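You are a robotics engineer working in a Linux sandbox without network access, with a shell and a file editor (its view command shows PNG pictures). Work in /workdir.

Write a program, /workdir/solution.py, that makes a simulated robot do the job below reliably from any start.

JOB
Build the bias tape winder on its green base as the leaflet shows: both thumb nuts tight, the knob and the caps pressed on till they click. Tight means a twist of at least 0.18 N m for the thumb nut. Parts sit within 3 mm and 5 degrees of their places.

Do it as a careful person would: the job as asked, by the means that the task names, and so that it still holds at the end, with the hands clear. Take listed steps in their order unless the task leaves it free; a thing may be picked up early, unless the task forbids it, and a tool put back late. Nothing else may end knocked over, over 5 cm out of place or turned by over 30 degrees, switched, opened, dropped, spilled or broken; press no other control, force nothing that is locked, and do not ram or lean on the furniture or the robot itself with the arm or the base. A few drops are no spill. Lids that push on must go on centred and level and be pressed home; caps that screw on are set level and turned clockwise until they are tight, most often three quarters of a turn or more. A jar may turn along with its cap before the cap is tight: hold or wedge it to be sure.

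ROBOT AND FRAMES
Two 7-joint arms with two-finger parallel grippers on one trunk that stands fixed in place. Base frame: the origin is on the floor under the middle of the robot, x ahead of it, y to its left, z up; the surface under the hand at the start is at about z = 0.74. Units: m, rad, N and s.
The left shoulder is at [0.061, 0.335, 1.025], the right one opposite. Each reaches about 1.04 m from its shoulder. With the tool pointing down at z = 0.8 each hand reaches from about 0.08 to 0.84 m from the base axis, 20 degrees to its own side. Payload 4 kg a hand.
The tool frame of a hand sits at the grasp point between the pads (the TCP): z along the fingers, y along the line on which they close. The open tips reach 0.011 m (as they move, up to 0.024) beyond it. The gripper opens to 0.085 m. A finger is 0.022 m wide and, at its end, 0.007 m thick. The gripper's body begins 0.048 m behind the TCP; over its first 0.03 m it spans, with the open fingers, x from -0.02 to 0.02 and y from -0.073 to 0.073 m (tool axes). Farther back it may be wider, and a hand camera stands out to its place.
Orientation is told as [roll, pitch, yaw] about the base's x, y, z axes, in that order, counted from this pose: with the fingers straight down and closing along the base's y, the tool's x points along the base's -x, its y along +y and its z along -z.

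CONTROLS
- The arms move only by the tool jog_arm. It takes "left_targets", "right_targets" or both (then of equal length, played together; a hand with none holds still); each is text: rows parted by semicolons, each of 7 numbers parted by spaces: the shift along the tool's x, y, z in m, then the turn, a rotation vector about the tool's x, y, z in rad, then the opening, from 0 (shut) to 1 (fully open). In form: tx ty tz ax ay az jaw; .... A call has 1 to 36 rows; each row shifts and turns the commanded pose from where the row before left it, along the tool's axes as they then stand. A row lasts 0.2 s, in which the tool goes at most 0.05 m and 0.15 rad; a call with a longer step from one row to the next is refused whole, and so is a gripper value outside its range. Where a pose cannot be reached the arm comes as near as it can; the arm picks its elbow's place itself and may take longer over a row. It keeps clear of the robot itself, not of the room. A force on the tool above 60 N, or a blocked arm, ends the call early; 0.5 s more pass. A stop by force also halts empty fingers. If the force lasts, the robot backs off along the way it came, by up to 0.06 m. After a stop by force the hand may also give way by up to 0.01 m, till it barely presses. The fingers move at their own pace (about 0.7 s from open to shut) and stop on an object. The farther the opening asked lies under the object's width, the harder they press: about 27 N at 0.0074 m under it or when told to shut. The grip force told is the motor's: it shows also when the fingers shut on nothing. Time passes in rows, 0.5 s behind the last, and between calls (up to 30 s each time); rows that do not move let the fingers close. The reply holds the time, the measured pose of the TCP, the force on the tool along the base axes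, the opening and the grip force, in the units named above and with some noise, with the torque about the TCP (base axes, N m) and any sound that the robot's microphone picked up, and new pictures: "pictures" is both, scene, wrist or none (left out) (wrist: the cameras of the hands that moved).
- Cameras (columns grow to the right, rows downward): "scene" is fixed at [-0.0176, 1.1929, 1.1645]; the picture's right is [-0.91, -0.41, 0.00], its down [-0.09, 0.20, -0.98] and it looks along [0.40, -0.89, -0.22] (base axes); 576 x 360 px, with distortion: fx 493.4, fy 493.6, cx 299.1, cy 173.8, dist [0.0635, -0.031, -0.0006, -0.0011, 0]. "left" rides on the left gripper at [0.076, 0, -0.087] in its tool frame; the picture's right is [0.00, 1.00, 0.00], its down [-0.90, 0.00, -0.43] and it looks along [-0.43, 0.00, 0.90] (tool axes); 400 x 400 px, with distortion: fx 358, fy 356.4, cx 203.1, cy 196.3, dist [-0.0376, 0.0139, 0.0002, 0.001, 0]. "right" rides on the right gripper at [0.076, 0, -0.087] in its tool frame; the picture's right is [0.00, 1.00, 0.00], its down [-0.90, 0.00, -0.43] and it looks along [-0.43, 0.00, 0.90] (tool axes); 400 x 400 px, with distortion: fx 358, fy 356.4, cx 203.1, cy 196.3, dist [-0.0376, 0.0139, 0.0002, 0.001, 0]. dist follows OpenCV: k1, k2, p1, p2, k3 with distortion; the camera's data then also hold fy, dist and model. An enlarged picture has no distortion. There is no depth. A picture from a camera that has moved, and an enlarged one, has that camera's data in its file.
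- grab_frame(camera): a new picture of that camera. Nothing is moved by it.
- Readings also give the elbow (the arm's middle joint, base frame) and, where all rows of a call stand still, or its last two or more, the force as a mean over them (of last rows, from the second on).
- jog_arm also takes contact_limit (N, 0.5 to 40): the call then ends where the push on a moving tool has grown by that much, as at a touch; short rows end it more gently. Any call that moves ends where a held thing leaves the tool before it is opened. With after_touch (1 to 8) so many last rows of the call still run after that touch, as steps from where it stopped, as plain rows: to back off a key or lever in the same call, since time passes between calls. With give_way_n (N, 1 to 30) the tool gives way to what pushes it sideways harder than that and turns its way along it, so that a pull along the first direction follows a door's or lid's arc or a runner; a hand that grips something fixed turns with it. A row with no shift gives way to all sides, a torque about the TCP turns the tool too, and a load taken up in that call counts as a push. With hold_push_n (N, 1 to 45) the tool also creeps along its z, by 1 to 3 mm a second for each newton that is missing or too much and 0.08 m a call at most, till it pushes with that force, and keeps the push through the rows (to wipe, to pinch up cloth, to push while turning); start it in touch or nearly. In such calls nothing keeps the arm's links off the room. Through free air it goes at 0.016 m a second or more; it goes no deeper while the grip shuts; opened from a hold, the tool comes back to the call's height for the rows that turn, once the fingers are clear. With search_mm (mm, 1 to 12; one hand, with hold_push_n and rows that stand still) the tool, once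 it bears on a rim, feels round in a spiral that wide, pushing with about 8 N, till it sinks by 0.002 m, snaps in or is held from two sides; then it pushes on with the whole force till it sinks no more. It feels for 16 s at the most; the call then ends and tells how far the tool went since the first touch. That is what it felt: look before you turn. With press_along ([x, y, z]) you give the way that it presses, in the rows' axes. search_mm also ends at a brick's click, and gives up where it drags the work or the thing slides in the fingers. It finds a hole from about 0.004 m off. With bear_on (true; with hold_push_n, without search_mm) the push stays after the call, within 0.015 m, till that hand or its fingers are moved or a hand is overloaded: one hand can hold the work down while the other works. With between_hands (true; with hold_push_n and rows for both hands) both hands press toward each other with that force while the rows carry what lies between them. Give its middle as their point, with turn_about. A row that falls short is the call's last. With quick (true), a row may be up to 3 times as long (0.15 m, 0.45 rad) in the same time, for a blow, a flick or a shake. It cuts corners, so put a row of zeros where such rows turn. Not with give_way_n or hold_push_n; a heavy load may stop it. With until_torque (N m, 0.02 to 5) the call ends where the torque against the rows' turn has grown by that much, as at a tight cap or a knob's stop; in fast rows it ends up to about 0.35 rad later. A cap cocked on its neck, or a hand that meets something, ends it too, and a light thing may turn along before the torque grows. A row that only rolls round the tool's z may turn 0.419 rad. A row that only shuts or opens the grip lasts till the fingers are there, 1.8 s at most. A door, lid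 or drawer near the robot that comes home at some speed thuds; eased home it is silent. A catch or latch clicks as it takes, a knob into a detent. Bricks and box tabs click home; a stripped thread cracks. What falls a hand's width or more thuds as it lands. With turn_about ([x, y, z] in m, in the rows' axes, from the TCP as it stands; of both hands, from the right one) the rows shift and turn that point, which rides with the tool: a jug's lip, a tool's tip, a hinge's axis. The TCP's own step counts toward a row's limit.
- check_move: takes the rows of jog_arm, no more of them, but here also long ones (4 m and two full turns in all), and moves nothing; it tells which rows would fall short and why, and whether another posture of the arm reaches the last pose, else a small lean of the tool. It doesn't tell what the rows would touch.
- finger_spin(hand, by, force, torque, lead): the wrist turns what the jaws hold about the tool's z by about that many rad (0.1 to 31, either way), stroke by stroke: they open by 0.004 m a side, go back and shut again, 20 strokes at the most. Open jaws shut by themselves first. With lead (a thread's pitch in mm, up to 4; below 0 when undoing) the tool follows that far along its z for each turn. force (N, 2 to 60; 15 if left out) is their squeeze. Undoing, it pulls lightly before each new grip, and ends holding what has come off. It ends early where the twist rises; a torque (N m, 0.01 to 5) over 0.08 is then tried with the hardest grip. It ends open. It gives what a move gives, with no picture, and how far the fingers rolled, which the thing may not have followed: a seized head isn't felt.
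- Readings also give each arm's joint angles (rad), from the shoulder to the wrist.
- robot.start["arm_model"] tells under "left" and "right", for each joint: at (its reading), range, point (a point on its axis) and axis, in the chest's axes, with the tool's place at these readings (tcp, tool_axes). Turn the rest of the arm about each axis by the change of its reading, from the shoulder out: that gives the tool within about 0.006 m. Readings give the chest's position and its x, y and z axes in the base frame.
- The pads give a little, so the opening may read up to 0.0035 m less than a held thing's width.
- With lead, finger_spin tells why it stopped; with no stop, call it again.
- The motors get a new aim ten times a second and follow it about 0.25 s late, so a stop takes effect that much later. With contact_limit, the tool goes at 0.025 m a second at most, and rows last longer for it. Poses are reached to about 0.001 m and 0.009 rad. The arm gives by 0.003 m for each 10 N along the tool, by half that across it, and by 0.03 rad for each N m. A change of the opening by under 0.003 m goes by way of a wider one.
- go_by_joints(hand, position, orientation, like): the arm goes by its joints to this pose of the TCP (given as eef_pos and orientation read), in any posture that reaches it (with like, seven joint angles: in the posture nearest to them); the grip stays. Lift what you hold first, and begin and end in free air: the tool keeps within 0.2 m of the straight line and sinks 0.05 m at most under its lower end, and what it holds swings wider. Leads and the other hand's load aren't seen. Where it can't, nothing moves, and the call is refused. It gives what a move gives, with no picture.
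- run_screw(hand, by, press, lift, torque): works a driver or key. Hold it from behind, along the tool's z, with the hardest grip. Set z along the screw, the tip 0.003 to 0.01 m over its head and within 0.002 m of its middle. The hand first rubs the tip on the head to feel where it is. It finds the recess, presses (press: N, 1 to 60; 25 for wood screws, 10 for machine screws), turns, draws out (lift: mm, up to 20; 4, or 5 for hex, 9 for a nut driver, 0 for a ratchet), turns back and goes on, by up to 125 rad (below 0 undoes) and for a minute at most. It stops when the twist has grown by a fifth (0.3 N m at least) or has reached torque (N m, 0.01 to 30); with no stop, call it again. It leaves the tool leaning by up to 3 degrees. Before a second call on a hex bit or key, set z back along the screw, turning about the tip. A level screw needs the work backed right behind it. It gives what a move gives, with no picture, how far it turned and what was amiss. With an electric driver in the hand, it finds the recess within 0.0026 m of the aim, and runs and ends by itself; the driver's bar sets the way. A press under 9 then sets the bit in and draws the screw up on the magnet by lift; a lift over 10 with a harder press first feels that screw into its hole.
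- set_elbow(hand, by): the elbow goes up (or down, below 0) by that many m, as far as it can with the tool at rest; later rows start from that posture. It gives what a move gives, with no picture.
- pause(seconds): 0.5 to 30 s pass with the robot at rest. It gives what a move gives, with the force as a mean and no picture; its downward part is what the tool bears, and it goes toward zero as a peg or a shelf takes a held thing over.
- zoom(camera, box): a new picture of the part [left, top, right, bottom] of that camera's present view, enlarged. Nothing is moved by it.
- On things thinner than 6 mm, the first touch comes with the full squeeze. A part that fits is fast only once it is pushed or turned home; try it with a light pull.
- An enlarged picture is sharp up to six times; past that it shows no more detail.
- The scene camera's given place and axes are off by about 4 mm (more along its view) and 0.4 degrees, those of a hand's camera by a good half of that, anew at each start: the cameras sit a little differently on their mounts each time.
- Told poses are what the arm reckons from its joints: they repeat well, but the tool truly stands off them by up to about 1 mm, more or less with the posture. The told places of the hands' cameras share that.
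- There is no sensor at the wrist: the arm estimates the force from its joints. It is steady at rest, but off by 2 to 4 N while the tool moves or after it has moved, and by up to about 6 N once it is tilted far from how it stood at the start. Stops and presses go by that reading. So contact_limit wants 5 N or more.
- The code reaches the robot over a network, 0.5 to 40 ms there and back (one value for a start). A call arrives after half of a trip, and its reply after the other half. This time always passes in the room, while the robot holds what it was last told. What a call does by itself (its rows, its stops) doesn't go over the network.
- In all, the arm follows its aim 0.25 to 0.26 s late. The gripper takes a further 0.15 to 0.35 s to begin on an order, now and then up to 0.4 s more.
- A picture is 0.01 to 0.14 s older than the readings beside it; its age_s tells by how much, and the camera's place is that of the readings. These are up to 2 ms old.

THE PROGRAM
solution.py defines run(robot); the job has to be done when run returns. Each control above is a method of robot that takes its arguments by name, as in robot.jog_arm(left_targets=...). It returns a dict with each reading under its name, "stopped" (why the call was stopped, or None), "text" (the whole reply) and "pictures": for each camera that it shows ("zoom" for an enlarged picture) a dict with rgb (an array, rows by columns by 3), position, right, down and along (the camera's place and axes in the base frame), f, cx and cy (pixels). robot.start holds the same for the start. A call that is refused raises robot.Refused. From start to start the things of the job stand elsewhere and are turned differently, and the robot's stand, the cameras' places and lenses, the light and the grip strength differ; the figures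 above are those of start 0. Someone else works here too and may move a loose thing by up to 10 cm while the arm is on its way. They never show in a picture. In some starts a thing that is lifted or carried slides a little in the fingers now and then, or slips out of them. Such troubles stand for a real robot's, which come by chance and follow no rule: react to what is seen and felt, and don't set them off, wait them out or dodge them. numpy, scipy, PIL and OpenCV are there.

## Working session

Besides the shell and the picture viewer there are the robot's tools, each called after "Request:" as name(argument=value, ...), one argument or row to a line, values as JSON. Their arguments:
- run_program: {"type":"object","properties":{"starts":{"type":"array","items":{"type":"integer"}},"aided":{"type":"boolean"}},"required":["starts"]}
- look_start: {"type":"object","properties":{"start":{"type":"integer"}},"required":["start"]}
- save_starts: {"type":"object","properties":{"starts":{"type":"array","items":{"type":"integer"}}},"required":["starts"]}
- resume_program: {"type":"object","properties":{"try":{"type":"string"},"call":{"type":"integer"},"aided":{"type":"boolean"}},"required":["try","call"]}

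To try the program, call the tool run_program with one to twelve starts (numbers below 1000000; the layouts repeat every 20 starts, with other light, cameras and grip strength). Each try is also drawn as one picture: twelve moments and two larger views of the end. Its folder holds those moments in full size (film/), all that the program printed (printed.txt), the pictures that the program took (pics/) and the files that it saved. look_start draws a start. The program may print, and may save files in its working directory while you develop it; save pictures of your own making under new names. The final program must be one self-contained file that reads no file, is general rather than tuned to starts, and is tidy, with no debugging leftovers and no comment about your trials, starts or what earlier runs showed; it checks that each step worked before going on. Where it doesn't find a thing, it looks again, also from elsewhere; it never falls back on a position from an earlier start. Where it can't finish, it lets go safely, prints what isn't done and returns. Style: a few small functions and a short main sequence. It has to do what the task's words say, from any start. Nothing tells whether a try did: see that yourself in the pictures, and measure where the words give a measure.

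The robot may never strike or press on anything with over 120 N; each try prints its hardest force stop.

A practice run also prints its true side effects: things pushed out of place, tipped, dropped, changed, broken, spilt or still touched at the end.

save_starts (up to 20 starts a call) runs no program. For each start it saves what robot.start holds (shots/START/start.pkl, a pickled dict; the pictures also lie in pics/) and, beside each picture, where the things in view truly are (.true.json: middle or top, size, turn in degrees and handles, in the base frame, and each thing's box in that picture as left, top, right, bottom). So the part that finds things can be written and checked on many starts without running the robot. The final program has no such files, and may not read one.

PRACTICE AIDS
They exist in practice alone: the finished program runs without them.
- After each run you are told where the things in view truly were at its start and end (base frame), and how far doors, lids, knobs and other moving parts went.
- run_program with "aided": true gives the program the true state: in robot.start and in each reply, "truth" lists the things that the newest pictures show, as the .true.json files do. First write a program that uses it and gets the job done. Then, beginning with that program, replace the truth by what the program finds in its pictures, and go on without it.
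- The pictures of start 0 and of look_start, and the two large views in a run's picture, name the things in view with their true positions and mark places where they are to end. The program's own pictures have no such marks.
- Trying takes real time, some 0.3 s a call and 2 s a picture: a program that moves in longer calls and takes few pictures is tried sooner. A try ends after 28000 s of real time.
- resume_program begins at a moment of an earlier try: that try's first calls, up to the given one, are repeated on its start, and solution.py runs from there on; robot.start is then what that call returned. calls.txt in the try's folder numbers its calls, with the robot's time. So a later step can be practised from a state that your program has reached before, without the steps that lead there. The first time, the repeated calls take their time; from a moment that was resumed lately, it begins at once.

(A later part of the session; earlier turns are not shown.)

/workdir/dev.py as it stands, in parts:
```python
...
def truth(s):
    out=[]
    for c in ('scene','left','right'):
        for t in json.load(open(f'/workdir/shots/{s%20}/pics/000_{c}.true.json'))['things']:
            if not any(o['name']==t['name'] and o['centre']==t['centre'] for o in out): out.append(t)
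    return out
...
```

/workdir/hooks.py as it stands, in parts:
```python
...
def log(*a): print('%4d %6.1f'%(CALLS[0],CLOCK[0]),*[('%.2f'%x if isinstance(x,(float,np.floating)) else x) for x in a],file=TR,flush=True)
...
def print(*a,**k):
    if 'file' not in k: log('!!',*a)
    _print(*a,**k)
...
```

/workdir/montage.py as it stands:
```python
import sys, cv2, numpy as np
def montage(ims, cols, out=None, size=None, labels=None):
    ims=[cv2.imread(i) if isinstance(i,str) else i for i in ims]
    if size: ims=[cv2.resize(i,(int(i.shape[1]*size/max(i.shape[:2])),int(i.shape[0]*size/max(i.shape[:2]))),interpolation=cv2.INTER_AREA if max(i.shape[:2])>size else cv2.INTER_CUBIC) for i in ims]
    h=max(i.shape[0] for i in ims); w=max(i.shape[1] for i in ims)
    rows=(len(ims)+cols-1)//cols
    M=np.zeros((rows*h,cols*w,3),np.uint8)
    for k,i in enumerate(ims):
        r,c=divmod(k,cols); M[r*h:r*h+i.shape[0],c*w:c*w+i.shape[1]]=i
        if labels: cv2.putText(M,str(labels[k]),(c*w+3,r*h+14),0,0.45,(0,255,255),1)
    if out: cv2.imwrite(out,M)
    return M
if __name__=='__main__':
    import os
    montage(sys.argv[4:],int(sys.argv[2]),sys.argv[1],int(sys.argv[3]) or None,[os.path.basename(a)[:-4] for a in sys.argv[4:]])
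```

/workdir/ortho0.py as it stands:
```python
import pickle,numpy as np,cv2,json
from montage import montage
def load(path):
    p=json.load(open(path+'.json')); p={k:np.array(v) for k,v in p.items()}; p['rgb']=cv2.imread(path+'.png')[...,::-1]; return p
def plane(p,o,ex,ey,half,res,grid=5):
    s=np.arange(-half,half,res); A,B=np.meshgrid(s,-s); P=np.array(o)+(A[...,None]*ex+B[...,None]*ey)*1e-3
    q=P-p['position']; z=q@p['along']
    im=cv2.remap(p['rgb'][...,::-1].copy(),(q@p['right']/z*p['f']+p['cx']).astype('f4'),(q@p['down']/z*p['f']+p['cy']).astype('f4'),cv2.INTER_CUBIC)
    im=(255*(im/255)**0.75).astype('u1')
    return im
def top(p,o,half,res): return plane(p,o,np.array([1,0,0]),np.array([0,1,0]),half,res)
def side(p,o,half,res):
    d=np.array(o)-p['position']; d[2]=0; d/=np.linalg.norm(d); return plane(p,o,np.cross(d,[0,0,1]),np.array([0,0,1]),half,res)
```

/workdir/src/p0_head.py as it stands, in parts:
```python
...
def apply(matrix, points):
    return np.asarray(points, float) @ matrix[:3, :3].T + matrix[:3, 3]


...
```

```bash
cd /workdir && cut -c1-260 runs/013_start12/trace.txt
```

```text
  46   78.6 found 21 [array([516.88,  64.86, -90.03]), array([517.09,  65.15, -90.09])]
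  46   78.6 ===== 0 thrust collar real 179
  46   78.6   plan left 0.44 lean 0.00 at [586.38 396.2  740.     0.11]
  52  118.2   fit 13 inspect l agr 0.83 d [-0.  -0.4 -0.   0.  -0.   0.4] err [ 0.3  0.2 -0. ] tilt 0
  58  128.7   fit 14 check_hold l agr 0.58 d [ 0.6  0.1 -0.2 -0.  -1.4  0. ] err [ 0.9  0.1 -0.2] tilt 0
  61  139.4   sunk short -0.23 F [-3.2  0.8  5.2] gap 19.90 33.20
  64  142.6   fit 15 inspect l agr 0.63 d [ 0.   0.   1.2 -0.   0.   0. ] err [-0.6  0.2  1.2] tilt 0
  64  142.6 mounted thrust collar [-67.5    0.34   1.24   0.02   0.    15.09]
  64  142.6 ===== 1 thrust collar real 238
  64  142.6   plan left 0.41 lean 0.00 at [679.49 350.19 740.    -0.55]
  68  149.4   fit 16 inspect l agr 0.85 d [-0.5  0.1  0.  -0.  -0.   0. ] err [0.  0.3 0. ] tilt 0
  74  159.5   fit 17 check_hold l agr 0.59 d [ 0.5  0.1 -0.2 -0.  -0.9 -0. ] err [ 0.6 -0.2 -0.2] tilt 0
  76  167.5   sunk short -0.01 F [-1.  -1.5  1.6] gap 19.70 33.60
  79  170.3   fit 18 inspect l agr 0.69 d [ 0.1 -0.3  0.9  0.1  0.   0.3] err [-0.3  0.3  1.8] tilt 0
  79  170.3 mounted thrust collar [  7.83   0.21   1.86  -0.02  -0.08 135.33]
  79  170.3 ===== 2 thrust collar real 270
  79  170.3   plan left 0.78 lean 0.00 at [399.78 275.23 740.     0.43]
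  83  179.3   fit 19 inspect l agr 0.71 d [ 0.1 -0.4 -0.   0.  -0.   0.3] err [0.6 0.4 0. ] tilt 0
  89  188.6   fit 20 check_hold l agr 0.56 d [ 0.6  0.1 -0.3 -0.  -1.3  0. ] err [0.9 0.1 0.1] tilt 0
  92  199.7   sunk short -1.67 F [ 1.1 -2.9  1. ] gap 19.70 34.10
  95  202.9   fit 21 inspect l agr 0.63 d [ 0.1 -0.2  0.7  0.   0.   0.4] err [-0.6  0.8  1.7] tilt 0
  95  202.9 mounted thrust collar [60.96 -0.64  1.72 -0.03  0.05 90.5 ]
  95  202.9 ===== 3 large gear real 308
  95  202.9   plan left 0.06 lean 0.00 at [596.16 298.93 740.    -2.83]
  99  209.8   fit 22 inspect l agr 0.50 d [ 0.1 -0.   0.  -0.   0.   0.2] err [0.  0.3 0.5] tilt 0
 105  220.4   fit 23 check_hold l agr 0.49 d [-0.5 -0.1  0.7 -0.   0.  -0.1] err [-0.3  0.3  1.1] tilt 0
 107  229.9   sunk short 0.76 F [ 1.6 -0.6 -1. ] gap 24.00 35.20
 110  232.8   fit 24 inspect l agr 0.54 d [-0.2  0.1  0.1 -0.1 -0.1  0.2] err [-0.2 -0.1  0.6] tilt 0
 110  232.8 mounted large gear [-68.24  -0.09  11.13   0.04   0.09  90.25]
 110  232.8 ===== 4 idler gear real 352
 110  232.8   plan left 0.18 lean 0.00 at [398.5  145.24 740.     6.48]
 114  240.6   fit 25 inspect l agr 0.60 d [ 0.3 -0.2  0.  -0.  -0.   0.3] err [0.8 0.2 0. ] tilt 0
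 120  252.2   fit 26 check_hold l agr 0.44 d [ 0.   0.1 -0.3 -0.  -0.  -0.2] err [0.  0.1 0. ] tilt 0
 122  259.2   sunk short 0.64 F [ 2.6 -1.1  0. ] gap 24.00 31.60
 125  262.0   fit 27 inspect l agr 0.50 d [-0.   0.2  0.  -0.  -0.1 -0.5] err [-0.3  0.3  1. ] tilt 0
 125  262.0 mounted idler gear [ 8.36 -0.45 11.04  0.03  0.1  -8.92]
 125  262.0 ===== 5 small gear real 391
 125  262.0   plan left 0.55 lean 0.00 at [688.41 431.63 740.    -1.43]
 129  270.3   fit 28 inspect l agr 0.64 d [ 0.1  0.2 -0.  -0.  -0.  -0.3] err [0.7 0.6 0.5] tilt 0
 135  280.9   fit 29 check_hold l agr 0.57 d [-0.2 -0.1 -0.   0.   0.4 -0. ] err [-0.1  0.6  0.3] tilt 0
 138  293.9   sunk short -0.13 F [ 2.4 -1.7  2.1] gap 24.00 33.50
 141  296.8   fit 30 inspect l agr 0.59 d [ 0.1 -0.2  0.3  0.1 -0.2 -0.2] err [-0.9  0.7  2.8] tilt 0
 141  296.8 mounted small gear [61.04 -0.67 12.3  -0.05  0.16  1.24]
 141  296.8 ===== 6 bridge pillar real 435
 141  296.8   plan left 0.14 lean 0.00 at [705.97 224.22 740.     0.23]
 145  305.8   fit 31 inspect l agr 0.87 d [ 0.3 -0.  -0.   0.  -0.   0.2] err [ 0.4 -0.   0.5] tilt 0
 151  317.4   fit 32 check_hold l agr 0.68 d [ 0.7 -0.1 -1.   0.   0.5 -0. ] err [ 1.5  0.4 -1.3] tilt 0
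 153  326.2   sunk short 1.37 F [1.5 0.3 0.5] gap 17.50 32.20
 156  329.1   fit 33 inspect l agr 0.55 d [-0.  -0.1 -0.5  0.1  0.   0.1] err [ 0.2  0.6 -0. ] tilt 0
 156  329.1 mounted bridge pillar [-142.98   -0.95   -0.5    -0.03   -0.05  -44.88]
 156  329.1 ===== 7 bridge pillar real 477
 156  329.1   plan left 0.82 lean 0.00 at [704.07  97.04 740.     2.74]
 160  336.4   fit 34 inspect l agr 0.82 d [ 0.1  0.   0.  -0.  -0.   1.5] err [0.8 0.7 0.5] tilt 0
 166  347.3   fit 35 check_hold l agr 0.73 d [ 0.7 -0.1 -1.2  0.   0.8  0.2] err [ 1.5 -0.  -1.5] tilt 0
 169  356.8   sunk short 1.70 F [ 1.  -0.2 -0.2] gap 17.50 34.70
 172  359.6   fit 36 inspect l agr 0.62 d [ 0.   0.1 -1.  -0.1  0.  -0.2] err [-0.3  0.3  1.5] tilt 0
 172  359.6 mounted bridge pillar [142.46  -0.16   1.01   0.05  -0.03  -0.19]
 172  359.6 ===== 8 bridge plate real 515
 172  359.6   plan left 0.81 lean 0.00 at [652.06  60.45 740.   -89.94]
 176  365.2   fit 37 inspect l agr 0.77 d [-0.6  0.4  0.  -0.   0.  -0. ] err [-0.   0.4  0. ] tilt 0
 182  374.7   fit 38 check_hold l agr 0.64 d [-0.   0.   0.3 -0.   0.3 -0.1] err [-0.6  0.4 -0.2] tilt 0
 184  381.1   sunk short 0.57 F [ 1.1 -0.2 -2.1] gap 37.90 36.60
 185  381.1   fit 39 check_hold l agr 0.64 d [ 0.   0.   0.  -0.  -0.2  0.1] err [-0.6  0.6 -0.1] tilt 0
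 187  386.4   > jog_arm {'contact_limit': 9} z 821.8 F [1.2, 0.2, -2.3] T [0.04, 0.22, 0.07] gap 37.90 36.90 stopped in row 13 (left hand): CONTACT
 188  387.8   > jog_arm {'contact_limit': 9} z 821.7 F [0.9, 0.0, -3.0] T [0.1, 0.2, 0.1] gap 37.90 36.70 stopped in row 4 (left hand): CONTACT
 188  387.8   sunk short 10.11 F [ 0.9  0.  -3. ] gap 37.90 36.70
 191  390.6   fit 40 inspect l agr 0.65 d [-0.2  0.1  0.7 -0.   0.1 -0. ] err [-0.2  0.2  0.7] tilt 0
 191  390.6 mounted bridge plate [ 0.48 -0.28 33.71  0.   -0.15  0.03]
 191  390.6 ===== 9 thumb nut real 558
 191  390.6   plan left 0.56 lean 0.00 at [393.34  21.76 740.     0.86]
 195  397.6   fit 41 inspect l agr 0.56 d [ 0.2 -0.  -0.   0.  -0.   0.1] err [-0.1 -0.4 -0. ] tilt 0
 201  408.2   fit 42 check_hold l agr 0.61 d [ 0.6 -0.1 -0.6 -0.  -0.6  0. ] err [ 0.7 -0.3 -0.5] tilt 0
 203  412.9   > jog_arm {'contact_limit': 9} z 828.4 F [0.5, 0.5, 2.0] T [0.12, 0.29, 0.06] gap 27.10 31.70 stopped in row 10 (left hand): CONTACT
 204  414.3   > jog_arm {'contact_limit': 9} z 828.4 F [0.0, 0.2, 1.7] T [0.19, 0.27, 0.03] gap 27.10 31.60 stopped in row 4 (left hand): CONTACT
 204  414.3   sunk short 6.44 F [0.  0.2 1.7] gap 27.10 31.60
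 207  417.1   fit 43 inspect l agr 0.60 d [-0.1 -0.3 -0.1  0.1 -0.  -0.5] err [ 0.7  0.3 -0.1] tilt 0
 212  427.8   sunk short 0.72 F [ 1.1  0.2 -0.5] gap 38.40 0.20
 227  517.2   > finger_spin {'hand': 'left', 'by': 6, 'force': 50, 'torque': 0.3, 'lead': 1.25} z 821.5 F [1.7, -0.8, -0.7] T [0.02, 0.33, 0.04] gap 41.30 0.00 fingers rolled: 4.747 | strokes: 3 | stopped: the twist at the wrist rose to the torque asked for
 230  519.8   fit 44 inspect l agr 0.69 d [-0.1 -0.  -0.1  0.  -0.1  0.6] err [ 0.4  0.1 -1.2] tilt 0
 230  519.8 mounted thumb nut [-143.24   -0.3    39.77    0.04    0.04 -179.85]
 230  519.8 ===== 10 thumb nut real 725
 230  519.8   plan left 1.30 lean 0.00 at [396.37 326.55 740.    -1.36]
 234  526.7   fit 45 inspect l agr 0.58 d [-0.  -0.   0.   0.  -0.   0.7] err [ 0.2  0.5 -0. ] tilt 0
 240  538.9   fit 46 check_hold l agr 0.64 d [ 0.5  0.1 -0.5  0.  -0.5  0.1] err [0.9 0.3 0.1] tilt 0
 242  543.7   > jog_arm {'contact_limit': 9} z 828.5 F [1.6, -0.1, 0.1] T [0.02, 0.13, 0.16] gap 27.60 32.00 stopped in row 10 (left hand): CONTACT
 243  545.0   > jog_arm {'contact_limit': 9} z 828.5 F [1.0, -0.8, 0.7] T [0.09, 0.04, 0.17] gap 27.60 31.20 stopped in row 4 (left hand): CONTACT
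 243  545.0   sunk short 6.95 F [ 1.  -0.8  0.7] gap 27.60 31.20
 246  547.9   fit 47 inspect l agr 0.62 d [-0.   0.1 -0.  -0.   0.  -0.2] err [0.2 0.4 1. ] tilt 0
 246  547.9 mounted thumb nut [142.59  -0.06  48.98   0.02  -0.03 104.89]
 246  547.9 ===== 11 guide roller real 758
 246  547.9   plan left 1.21 lean 0.20 at [712.21  -5.44 740.     0.37]
 250  553.5   fit 48 inspect l agr 0.78 d [ 0.  -0.2  0.  -0.1 -0.   0.2] err [0.4 0.2 0.1] tilt 0
 256  563.4   fit 49 check_hold l agr 0.43 d [ 0.6  0.1 -0.7 -0.   0.1 -0.6] err [ 1.1  0.2 -0.6] tilt 0
 258  570.0   sunk short -0.05 F [0.8 0.1 0.5] gap 18.00 35.40
 261  572.8   fit 50 inspect l agr 0.63 d [ 0.3  0.1 -1.2 -0.1 -0.   0.1] err [-0.6  0.4  0.7] tilt 0
 261  572.8 mounted guide roller [107.58 -43.44  40.81   0.04  -0.   120.17]
 261  572.8 ===== 12 crank arm real 788
 265  578.8   fit 51 inspect l agr 0.62 d [ 0.1 -0.2  0.  -0.  -0.  -0. ] err [-0.4 -0.1  1.6] tilt 0
 265  578.8   plan left 4.83 lean 0.20 at [594.43  79.59 740.   111.96]
 269  588.4   fit 52 inspect l agr 0.62 d [ 0.1 -0.4  0.   0.1  0.  -0.4] err [-0.4 -0.6  0.4] tilt 0
 275  600.4   fit 53 check_hold l agr 0.61 d [ 0.7  0.3  0.1 -0.  -0.7  0.2] err [0.7 0.1 0.2] tilt 0
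 277  606.0   sunk short 0.22 F [ 1.2 -0.6  0.1] gap 7.90 36.40
 280  608.8   fit 54 inspect l agr 0.44 d [-0.1  0.   1.5 -0.2  0.   1.1] err [-0.6  0.4  1.9] tilt 3
 280  608.8 mounted crank arm [-66.83  -0.49  44.49   0.02   0.01   1.37]
 280  608.8 ===== 13 lower reel flange real 834
 284  614.9   fit 55 inspect l agr 0.66 d [-1.1 -0.4 -0.  -0.   0.  -0.3] err [-1.  -0.2  2.8] tilt 0
 284  614.9   plan right 0.56 lean 0.00 at [ 553.04 -195.32  740.     -4.87]
 290  628.0   fit 56 inspect r agr 0.82 d [ 0.   0.2 -0.  -0.   0.   1.4] err [ 0.3  0.5 -0. ] tilt 0
 296  639.5   fit 57 check_hold r agr 0.75 d [ 0.1  0.  -0.   0.  -0.1 -0.1] err [0.4 0.4 0.6] tilt 0
 298  648.3   sunk short -0.22 F [ 0.9 -1.3  3. ] gap 32.90 30.20
 301  651.1   fit 58 inspect r agr 0.77 d [-0.4  0.   0.4  0.1  0.2  0.7] err [-0.4 -0.   0.4] tilt 0
 301  651.1 mounted lower reel flange [59.75  0.22 43.4   0.1  -0.12 91.6 ]
 301  651.1 ===== 14 knob real 887
 305  656.9   fit 59 inspect r agr 0.56 d [ 0.2 -0.2 -0.  -0.  -0.  -0.8] err [-0.3  0.2  2. ] tilt 3
 305  656.9   plan right 0.32 lean 0.00 at [ 444.48 -350.34  740.      1.22]
 309  663.9   fit 60 inspect r agr 0.53 d [ 0.5 -0.2 -0.   0.   0.  -0.1]
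 315  674.5   fit 61 check_hold r agr 0.58 d [-0.9  0.1  0.6  0.   2.1  0.3]
 318  680.8   sunk short 1.08 F [ 1.2 -2.9  3.5] gap 22.10 31.50
 321  684.1   fit 62 inspect r agr 0.53 d [0.  0.  0.4 0.  0.  0.8]
 326  690.5   > jog_arm {'hold_push_n': 20} z 869.4 F [-1.1, -5.4, 19.5] T [0.14, 0.19, -0.08] gap 0.00 26.70 heard: snap
 327  691.8 mounted knob [ -24.16    0.44   58.93    0.02   -0.03 -178.68]
 327  691.8 ===== 15 reel core real 938
 327  691.8   plan right 0.22 lean 0.00 at [ 554.01 -347.37  740.      0.06]
 331  697.9   fit 63 inspect r agr 0.55 d [ 0.3  0.1 -0.  -0.  -0.  -1.2] err [ 0.3 -0.5  0.5] tilt 0
 332  701.2   > jog_arm {'contact_limit': 9} z 760.9 F [0.3, 0.3, 3.5] T [0.0, 0.13, -0.12] gap 51.60 0.30 stopped in row 13 (right hand): CONTACT
 332  701.2 !! the fingers met something at the reel core; looking again
 338  709.7   plan right 0.22 lean 0.00 at [ 554.33 -347.31  740.      1.23]
 341  715.2   fit 65 inspect r agr 0.56 d [ 0.1 -0.3  0.   0.   0.   0.3] err [ 0.5 -0.3  0.5] tilt 0
 347  725.0   fit 66 check_hold r agr 0.63 d [-0.6  0.1  0.7  0.  -0.2  0.5] err [-0.  -0.3  0.2] tilt 0
 349  733.3   sunk short 1.03 F [-1.6 -0.8  2.4] gap 40.30 5.80
 352  736.1   fit 67 inspect r agr 0.72 d [ 0.2 -0.1 -0.  -0.   0.1  1. ] err [-0.5 -0.5  2. ] tilt 0
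 352  736.1 mounted reel core [ 59.52  -0.17  48.5    0.03  -0.05 150.95]
 352  736.1 ===== 16 upper reel flange real 989
 352  736.1   plan right 0.82 lean 0.00 at [ 701.45 -199.59  740.     -0.06]
 356  742.8   fit 68 inspect r agr 0.77 d [ 0.2  0.1  0.   0.  -0.   1.5] err [ 0.6 -0.5 -0. ] tilt 0
 362  752.1   fit 69 check_hold r agr 0.64 d [-0.3  0.   0.8  0.   0.1  0.7] err [-0.  -0.4  0.7] tilt 0
 364  758.0   sunk short 1.20 F [ 1.5 -0.2  2.1] gap 21.60 31.80
 367  760.8   fit 70 inspect r agr 0.74 d [ 0.1 -0.2  0.  -0.1  0.  -0.5] err [ 0.1 -0.2  0.5] tilt 0
 367  760.8 mounted upper reel flange [ 60.08  -0.21  72.53   0.15  -0.   134.5 ]
 367  760.8 ===== 17 cap real 1021
 367  760.8   plan right 1.39 lean 0.00 at [ 458.51 -163.54  740.     -2.58]
 371  769.4   fit 71 inspect r agr 0.66 d [ 0.5 -0.  -0.   0.   0.   0.2]
 377  780.4   fit 72 check_hold r agr 0.58 d [ 0.8  0.1 -0.8  0.  -1.  -0.4]
 379  784.5   sunk short 0.26 F [ 0.6 -1.1  0.8] gap 22.10 34.10
 382  787.3   fit 73 inspect r agr 0.58 d [-0.   0.  -0.4 -0.  -0.   0.3]
 387  793.7   > jog_arm {'hold_push_n': 20} z 850.4 F [-3.3, -3.9, 18.3] T [-0.2, 0.19, -0.06] gap 0.00 26.80 heard: snap
 388  795.0 mounted cap [ -68.53    0.04   58.56    0.      0.01 -164.69]
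 388  795.0 ===== 18 cap real 1062
 388  795.0   plan right 0.58 lean 0.00 at [391.97 -90.14 740.     4.67]
 392  800.0   fit 74 inspect r agr 0.70 d [-0.2 -0.3 -0.  -0.   0.  -0.7]
 393  803.1   > jog_arm {'contact_limit': 9} z 763.3 F [-0.8, -1.9, 2.1] T [0.15, -0.07, -0.08] gap 32.90 0.10 stopped in row 12 (right hand): CONTACT
 393  803.1 !! the fingers met something at the cap; looking again
 399  810.0   plan right 0.58 lean 0.00 at [391.37 -90.42 740.    -0.48]
 402  814.2   fit 76 inspect r agr 0.72 d [ 0.3 -0.1  0.   0.   0.  -0.6]
 408  824.1   fit 77 check_hold r agr 0.70 d [ 0.3  0.1 -0.6  0.  -0.8 -0.3]
 410  828.2   sunk short 0.46 F [ 0.4 -1.5  4.1] gap 22.10 32.20
 413  831.0   fit 78 inspect r agr 0.82 d [ 0.  -0.1  0.4 -0.  -0.   0.9]
 418  837.0   > jog_arm {'hold_push_n': 20} z 882.5 F [-4.8, -4.7, 20.9] T [-0.07, 0.23, -0.02] gap 0.00 27.20 heard: snap
 419  838.3 mounted cap [60.04  0.64 90.43 -0.03 -0.01 15.93]
```

```bash
cd /workdir && ls runs/013_start12 runs/013_start12/film | head -70; ls runs
```

```text
runs/013_start12:
calls.txt
film
film.png
log.pkl
pics
printed.txt
solution.py
state_0.pkl
state_1.pkl
state_10.pkl
state_11.pkl
state_12.pkl
state_13.pkl
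state_14.pkl
state_15.pkl
state_16.pkl
state_17.pkl
state_18.pkl
state_19.pkl
state_2.pkl
state_3.pkl
state_4.pkl
state_5.pkl
state_6.pkl
state_7.pkl
state_8.pkl
state_9.pkl
trace.txt

runs/013_start12/film:
00_0s.png
01_26s.png
02_63s.png
03_116s.png
04_148s.png
05_210s.png
06_265s.png
07_369s.png
08_457s.png
09_575s.png
10_792s.png
11_846s.png
002_start0
003_start0
004_start2
005_start5
006_start5
007_start5
008_start5
009_start0
009_start10
009_start11
009_start12
009_start16
009_start18
009_start19
009_start2
009_start4
009_start7
009_start8
009_start9
010_start0
011_start0
012_start0
013_start12
013_start16
013_start18
013_start2
013_start3
013_start5
```

```bash
cd /workdir && cut -c1-230 runs/013_start5/trace.txt | grep -v "inspect\|mounted\|plan " | head -50; tail -8 runs/013_start5/calls.txt | cut -c1-700; cat runs/013_start5/printed.txt | head -20
```

```text
  46   80.5 found 21 [array([416.35, -85.41, -90.18]), array([417.42, -84.7 , -90.08])]
  46   80.5 ===== 0 thrust collar real 171
  56  128.7   fit 14 check_hold r agr 0.59 d [-0.5  0.3  2.8 -0.   0.   0. ] err [-0.2  0.3  0.7] tilt 1
  60  139.9   sunk short 1.88 F [-0.6 -1.6  7.9] gap 19.20 39.70
  63  143.2 ===== 1 thrust collar real 232
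  73  161.1   fit 17 check_hold r agr 0.64 d [ 0.5  0.3 -0.2 -0.  -0.6 -0.2] err [0.3 1.1 0. ] tilt 0
  75  168.9   sunk short 0.83 F [0.6 1.4 0.6] gap 20.00 36.20
  78  171.8 ===== 2 thrust collar real 267
  90  195.6   fit 20 check_hold l agr 0.56 d [ 0.6  0.2 -0.4 -0.  -1.1  0.1] err [ 0.1  1.  -0.4] tilt 0
  93  206.6   sunk short -1.00 F [-0.1  4.4  0.1] gap 19.20 36.00
  96  209.2 ===== 3 large gear real 312
 100  215.1 !! the large gear lies otherwise than it seemed; trying again
 104  221.6 !! the large gear is not where it was; looking again
 113  235.4 !! the large gear lies otherwise than it seemed; trying again
 123  253.9   fit 27 check_hold l agr 0.56 d [-0.3  0.1  0.5 -0.   0.1 -0.1] err [-0.2  0.3  0.4] tilt 0
 125  263.3   sunk short 0.73 F [0.4 1.2 0.4] gap 24.00 41.30
 128  266.1 ===== 4 idler gear real 396
 138  285.2   fit 30 check_hold l agr 0.54 d [-0.2  0.   0.3 -0.  -0.1  0.2] err [-0.4  0.6  0.1] tilt 0
 140  292.1   sunk short 0.38 F [ 0.2  2.  -1.2] gap 23.60 36.20
 143  294.9 ===== 5 small gear real 436
 153  315.5   fit 33 check_hold l agr 0.60 d [ 1.   0.1  0.7 -0.  -0.  -0.1] err [-0.8  0.5  1. ] tilt 0
 156  328.4   sunk short 0.55 F [1.1 1.2 2.7] gap 24.00 39.50
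 159  331.3 ===== 6 bridge pillar real 481
 169  357.4   > jog_arm {} z 936.3 F [0.1, 0.4, -0.5] T [-0.08, -0.04, 0.04] gap 7.60 0.00 heard: thud, thud, thud, thud | stopped in row 10 (right hand): the held thing left the tool; the commanded pose is now the measured one
 169  357.4 !! the right hand was stopped on its way; trying again
 169  357.4 Traceback (most recent call last):
  File "solution.py", line 1184, in run
    part=mount(bench,seat)
  File "solution.py", line 1058, in mount
    insert(bench, plan, seat)
    ~~~~~~^^^^^^^^^^^^^^^^^^^
  File "solution.py", line 1034, in insert
    bench.travel(arm, raised(goal @ plan.grip, gates[0] + 15 * MM))
    ~~~~~~~~~~~~^^^^^^^^^^^^^^^^^^^^^^^^^^^^^^^^^^^^^^^^^^^^^^^^^^^
  File "solution.py", line 874, in travel
    arm.travel(hand, gap)
    ~~~~~~~~~~^^^^^^^^^^^
  File "solution.py", line 735, in travel
    self.expect(not self.reply["stopped"])
    ~~~~~~~~~~~^^^^^^^^^^^^^^^^^^^^^^^^^^^
  File "solution.py", line 742, in expect
    raise Trouble(f"the {self.name} hand was stopped on its way")
<run_path>.Trouble: the right hand was stopped on its way

 169  357.4 !! t)
    ~~~~~~^^^^^^^^^^^^^^^^^^^
  File "solution.py", line 1034, in insert
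    bench.travel(arm, raised(goal @ plan.grip, gates[0] + 15 * MM))
    ~~~~~~~~~~~~^^^^^^^^^^^^^^^^^^^^^^^^^^^^^^^^^^^^^^^^^^^^^^^^^^^
  File "solution.py", line 874, in travel
162 342.3 s jog_arm
163 346.7 s jog_arm
164 348.4 s jog_arm
165 348.4 s zoom
166 351.7 s jog_arm
167 353.2 s jog_arm
168 354.8 s jog_arm
169 357.4 s jog_arm
the large gear lies otherwise than it seemed; trying again
the large gear is not where it was; looking again
the large gear lies otherwise than it seemed; trying again
the right hand was stopped on its way; trying again
t)
    ~~~~~~^^^^^^^^^^^^^^^^^^^
  File "solution.py", line 1034, in insert
    bench.travel(arm, raised(goal @ plan.grip, gates[0] + 15 * MM))
    ~~~~~~~~~~~~^^^^^^^^^^^^^^^^^^^^^^^^^^^^^^^^^^^^^^^^^^^^^^^^^^^
  File "solution.py", line 874, in travel
    arm.travel(hand, gap)
    ~~~~~~~~~~^^^^^^^^^^^
  File "solution.py", line 735, in travel
    self.expect(not self.reply["stopped"])
    ~~~~~~~~~~~^^^^^^^^^^^^^^^^^^^^^^^^^^^
  File "solution.py", line 742, in expect
    raise Trouble(f"the {self.name} hand was stopped on its way")
<run_path>.Trouble: the right hand was stopped on its way
```

```bash
cd /workdir && for s in 2 3 16 18; do echo == $s; grep "check_hold" runs/013_start$s/trace.txt | cut -c1-130 | awk '{printf "%s | ", $0; print ""}' | sed 's/fit //; s/check_hold//' ; done | head -70
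```

```text
== 2
  58  125.9   14  l agr 0.63 d [ 0.4  0.2 -0.2  0.  -0.6  0.2] err [ 0.   0.1 -0.2] tilt 0 | 
  74  157.8   17  l agr 0.62 d [-0.2  0.2  0.2 -0.  -0.5 -0. ] err [0.5 0.9 1. ] tilt 0 | 
  89  186.8   20  l agr 0.57 d [-0.6  0.2  1.1  0.   0.   0.1] err [0.2 0.  1.2] tilt 0 | 
 105  217.6   23  l agr 0.57 d [-0.4  0.   0.8 -0.   0.  -0. ] err [-0.8 -0.4  0.6] tilt 0 | 
 120  249.1   26  l agr 0.54 d [-0.9  0.1  0.8 -0.   0.  -0.1] err [ 0.2 -0.5  0.8] tilt 0 | 
 135  278.4   29  l agr 0.61 d [-0.2  0.1  0.5 -0.  -0.2  0.1] err [ 0.5 -0.4  0.5] tilt 0 | 
 159  326.7   33  l agr 0.72 d [ 0.7  0.2 -1.  -0.   0.9  0.5] err [ 1.6 -0.4 -1.4] tilt 0 | 
 164  334.2   34  l agr 0.70 d [ 0.3 -0.1  2.1 -0.  -6.6  2.6] err [ 1.  -0.3  0.1] tilt 8 | 
== 3
  56  124.3   14  r agr 0.57 d [-0.1  0.1  0.5 -0.  -0.5 -0. ] err [ 0.8  0.5 -0.2] tilt 0 | 
  74  162.0   17  l agr 0.57 d [-0.1  0.3  0.2 -0.  -0.5 -0.2] err [ 0.1 -0.1  0.2] tilt 0 | 
  89  193.3   20  l agr 0.57 d [-0.4  0.2  1.3  0.   0.1  0.1] err [-0.6  0.8  1.4] tilt 0 | 
 105  225.8   23  l agr 0.57 d [-0.4  0.1  0.6 -0.   0.  -0. ] err [-0.8  0.8  0.9] tilt 0 | 
 120  259.6   26  l agr 0.58 d [-0.2  0.1 -0.2 -0.  -0.1 -0.1] err [-0.3  0.2 -0.3] tilt 0 | 
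 135  290.1   29  l agr 0.65 d [-0.7  0.3  0.6 -0.   0.1  6.5] err [-0.6 -0.   0.3] tilt 0 | 
 151  325.0   32  l agr 0.69 d [ 0.5  0.2 -0.7 -0.   0.4  0.1] err [ 0.2  0.1 -1.4] tilt 0 | 
 166  353.3   35  l agr 0.71 d [ 0.7  0.1 -1.   0.   0.6 -0.1] err [ 0.4 -0.2 -0.7] tilt 0 | 
 182  381.8   38  l agr 0.72 d [ 0.   0.1 -2.  -0.  -0.1 -0.2] err [-1.3  0.5  0.1] tilt 0 | 
 185  388.2   39  l agr 0.77 d [-0.1  0.  -0.1 -0.  -0.   0.1] err [-1.1  0.1 -0.2] tilt 0 | 
 202  419.7   42  l agr 0.65 d [-0.2  0.2  0.3 -0.  -0.1  0.2] err [-0.3  0.6  0.6] tilt 0 | 
 243  552.4   46  l agr 0.61 d [ 0.   0.3 -0.  -0.  -0.4 -0.1] err [ 0.9 -0.3 -0. ] tilt 1 | 
 261  584.2   49  r agr 0.55 d [-0.4  0.1  0.7  0.  -0.2 -0.1] err [-0.1  0.3  0.6] tilt 0 | 
 299  665.8   56  l agr 0.74 d [ 0.1  0.2 -0.3 -0.  -0.3  0.7] err [ 0.2  0.3 -0.3] tilt 0 | 
 320  702.9   60  r agr 0.66 d [ 0.1  0.1  0.4  0.  -0.1  4.9] err [-0.3 -0.2  0.9] tilt 0 | 
 339  737.7   64  r agr 0.64 d [-0.9  0.1  1.  -0.   0.1  0.3] | 
 358  762.2   68  r agr 0.63 d [-0.4  0.3 -1.5  0.   2.5  1.2] | 
 377  787.5   72  r agr 0.62 d [-0.4  0.3 -2.4  0.   2.2  1.4] | 
 408  839.4   77  r agr 0.56 d [-0.6  0.1  0.7  0.  -0.4  0.3] err [0.4 0.6 0.4] tilt 0 | 
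 423  868.2   80  r agr 0.55 d [-0.4  0.1  0.6 -0.  -0.  -0.2] err [0.6 0.4 0.7] tilt 0 | 
 438  894.4   83  r agr 0.56 d [ 0.7  0.1 -0.7  0.  -1.  -0.1] | 
 459  923.6   86  r agr 0.65 d [ 0.4  0.2 -0.4 -0.  -1.   0.1] | 
== 16
  58  129.7   14  l agr 0.65 d [ 0.1 -0.1  0.5  0.  -0.1  0.1] err [-0.5  0.6  1.2] tilt 0 | 
  74  160.7   17  l agr 0.61 d [ 0.  -0.1  0.   0.  -0.8  0.8] err [-0.3 -0.3  0.4] tilt 0 | 
  89  188.5   20  l agr 0.67 d [-0.2 -0.1  0.2  0.  -0.1  0.7] err [-0.7  0.  -0.3] tilt 0 | 
 105  219.6   23  l agr 0.61 d [-0.7 -0.2 -1.1  0.   0.6  1.5] err [-0.8  0.8  1.7] tilt 1 | 
 121  251.9   26  l agr 0.55 d [-0.3 -0.3  0.4 -0.   0.  -0.1] err [-0.3 -0.2  0.9] tilt 0 | 
== 18
  56  122.8   14  r agr 0.62 d [ 0.6 -0.  -0.4 -0.  -1.6  0.1] err [ 1.7  0.6 -0.1] tilt 1 | 
  72  153.8   17  r agr 0.60 d [ 0.5 -0.   0.2 -0.  -1.5 -0.1] err [ 0.4 -1.  -0.2] tilt 0 | 
  89  186.5   20  l agr 0.53 d [-0.2  0.6  0.8  0.  -0.4 -0.1] err [0.7 1.  0.2] tilt 0 | 
```

```bash
cd /workdir && cat > t13.py <<'E'
from dev import *
for d in sorted(glob.glob('runs/%s_start*/log.pkl'%sys.argv[1])):
    L=pickle.load(open(d,'rb')); seen=[]
    print(d)
    for i,l in enumerate(L):
        for t in l['truth'] or []:
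            c=np.array(t['centre'])
            if not any(n==t['name'] and norm(c-p)<0.004 for n,p in seen):
                seen.append((t['name'],c))
                k=l['kit']
                if i>13 and c[2]<0.768 and k is not None:
                    q=apply(inv(k),c)
                    if abs(q[0])>0.17 or abs(q[1]+.006)>0.056: print('  ',i,l['tag'],l['clock'],t['name'],c*1e3,'tilt',t['tilt'],[ (p*1e3).round() for n,p in seen[:-1] if n==t['name'] and p[2]<0.768])
print([ (t['name'],t['centre'],t.get('size')) for t in truth(3)])
E
python t13.py 013
```

```text
runs/013_start12/log.pkl
runs/013_start16/log.pkl
   19 2 thrust collar/inspect 178.5 idler gear [884. 463. 751.] tilt 0 [array([828., 424., 751.])]
runs/013_start18/log.pkl
runs/013_start2/log.pkl
   32 6 bridge pillar/inspect 316.5 bridge pillar [554. 467. 756.] tilt 0 [array([598., 430., 756.]), array([581., 366., 756.])]
runs/013_start3/log.pkl
   52 12 crank arm/inspect 617.8 crank arm [365. -38. 756.] tilt 0 [array([391., -86., 756.])]
runs/013_start5/log.pkl
   23 3 large gear/inspect 221.6 large gear [393. 234. 762.] tilt 0 [array([367., 143., 762.])]
[('thrust collar', [0.473, 0.428, 0.745], [0.02, 0.02, 0.01]), ('thrust collar', [0.382, 0.242, 0.745], [0.02, 0.02, 0.01]), ('thrust collar', [0.741, 0.422, 0.745], [0.02, 0.02, 0.01]), ('large gear', [0.538, 0.313, 0.762], [0.089, 0.089, 0.045]), ('idler gear', [0.684, 0.317, 0.751], [0.071, 0.071, 0.022]), ('small gear', [0.614, 0.466, 0.762], [0.041, 0.041, 0.045]), ('bridge pillar', [0.437, 0.181, 0.756], [0.018, 0.018, 0.033]), ('bridge pillar', [0.365, 0.337, 0.756], [0.018, 0.018, 0.033]), ('bridge plate', [0.688, 0.049, 0.744], [0.315, 0.038, 0.008]), ('crank arm', [0.391, -0.086, 0.756], [0.071, 0.034, 0.033]), ('lower reel flange', [0.431,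 -0.293, 0.748], [0.09, 0.09, 0.016]), ('reel core', [0.463, -0.185, 0.752], [0.041, 0.041, 0.025]), ('upper reel flange', [0.698, -0.197, 0.748], [0.09, 0.09, 0.016]), ('guide roller', [0.571, -0.233, 0.756], [0.018, 0.018, 0.032]), ('thumb nut', [0.369, 0.294, 0.748], [0.028, 0.028, 0.016]), ('thumb nut', [0.412, 0.033, 0.748], [0.028, 0.028, 0.016])]
```

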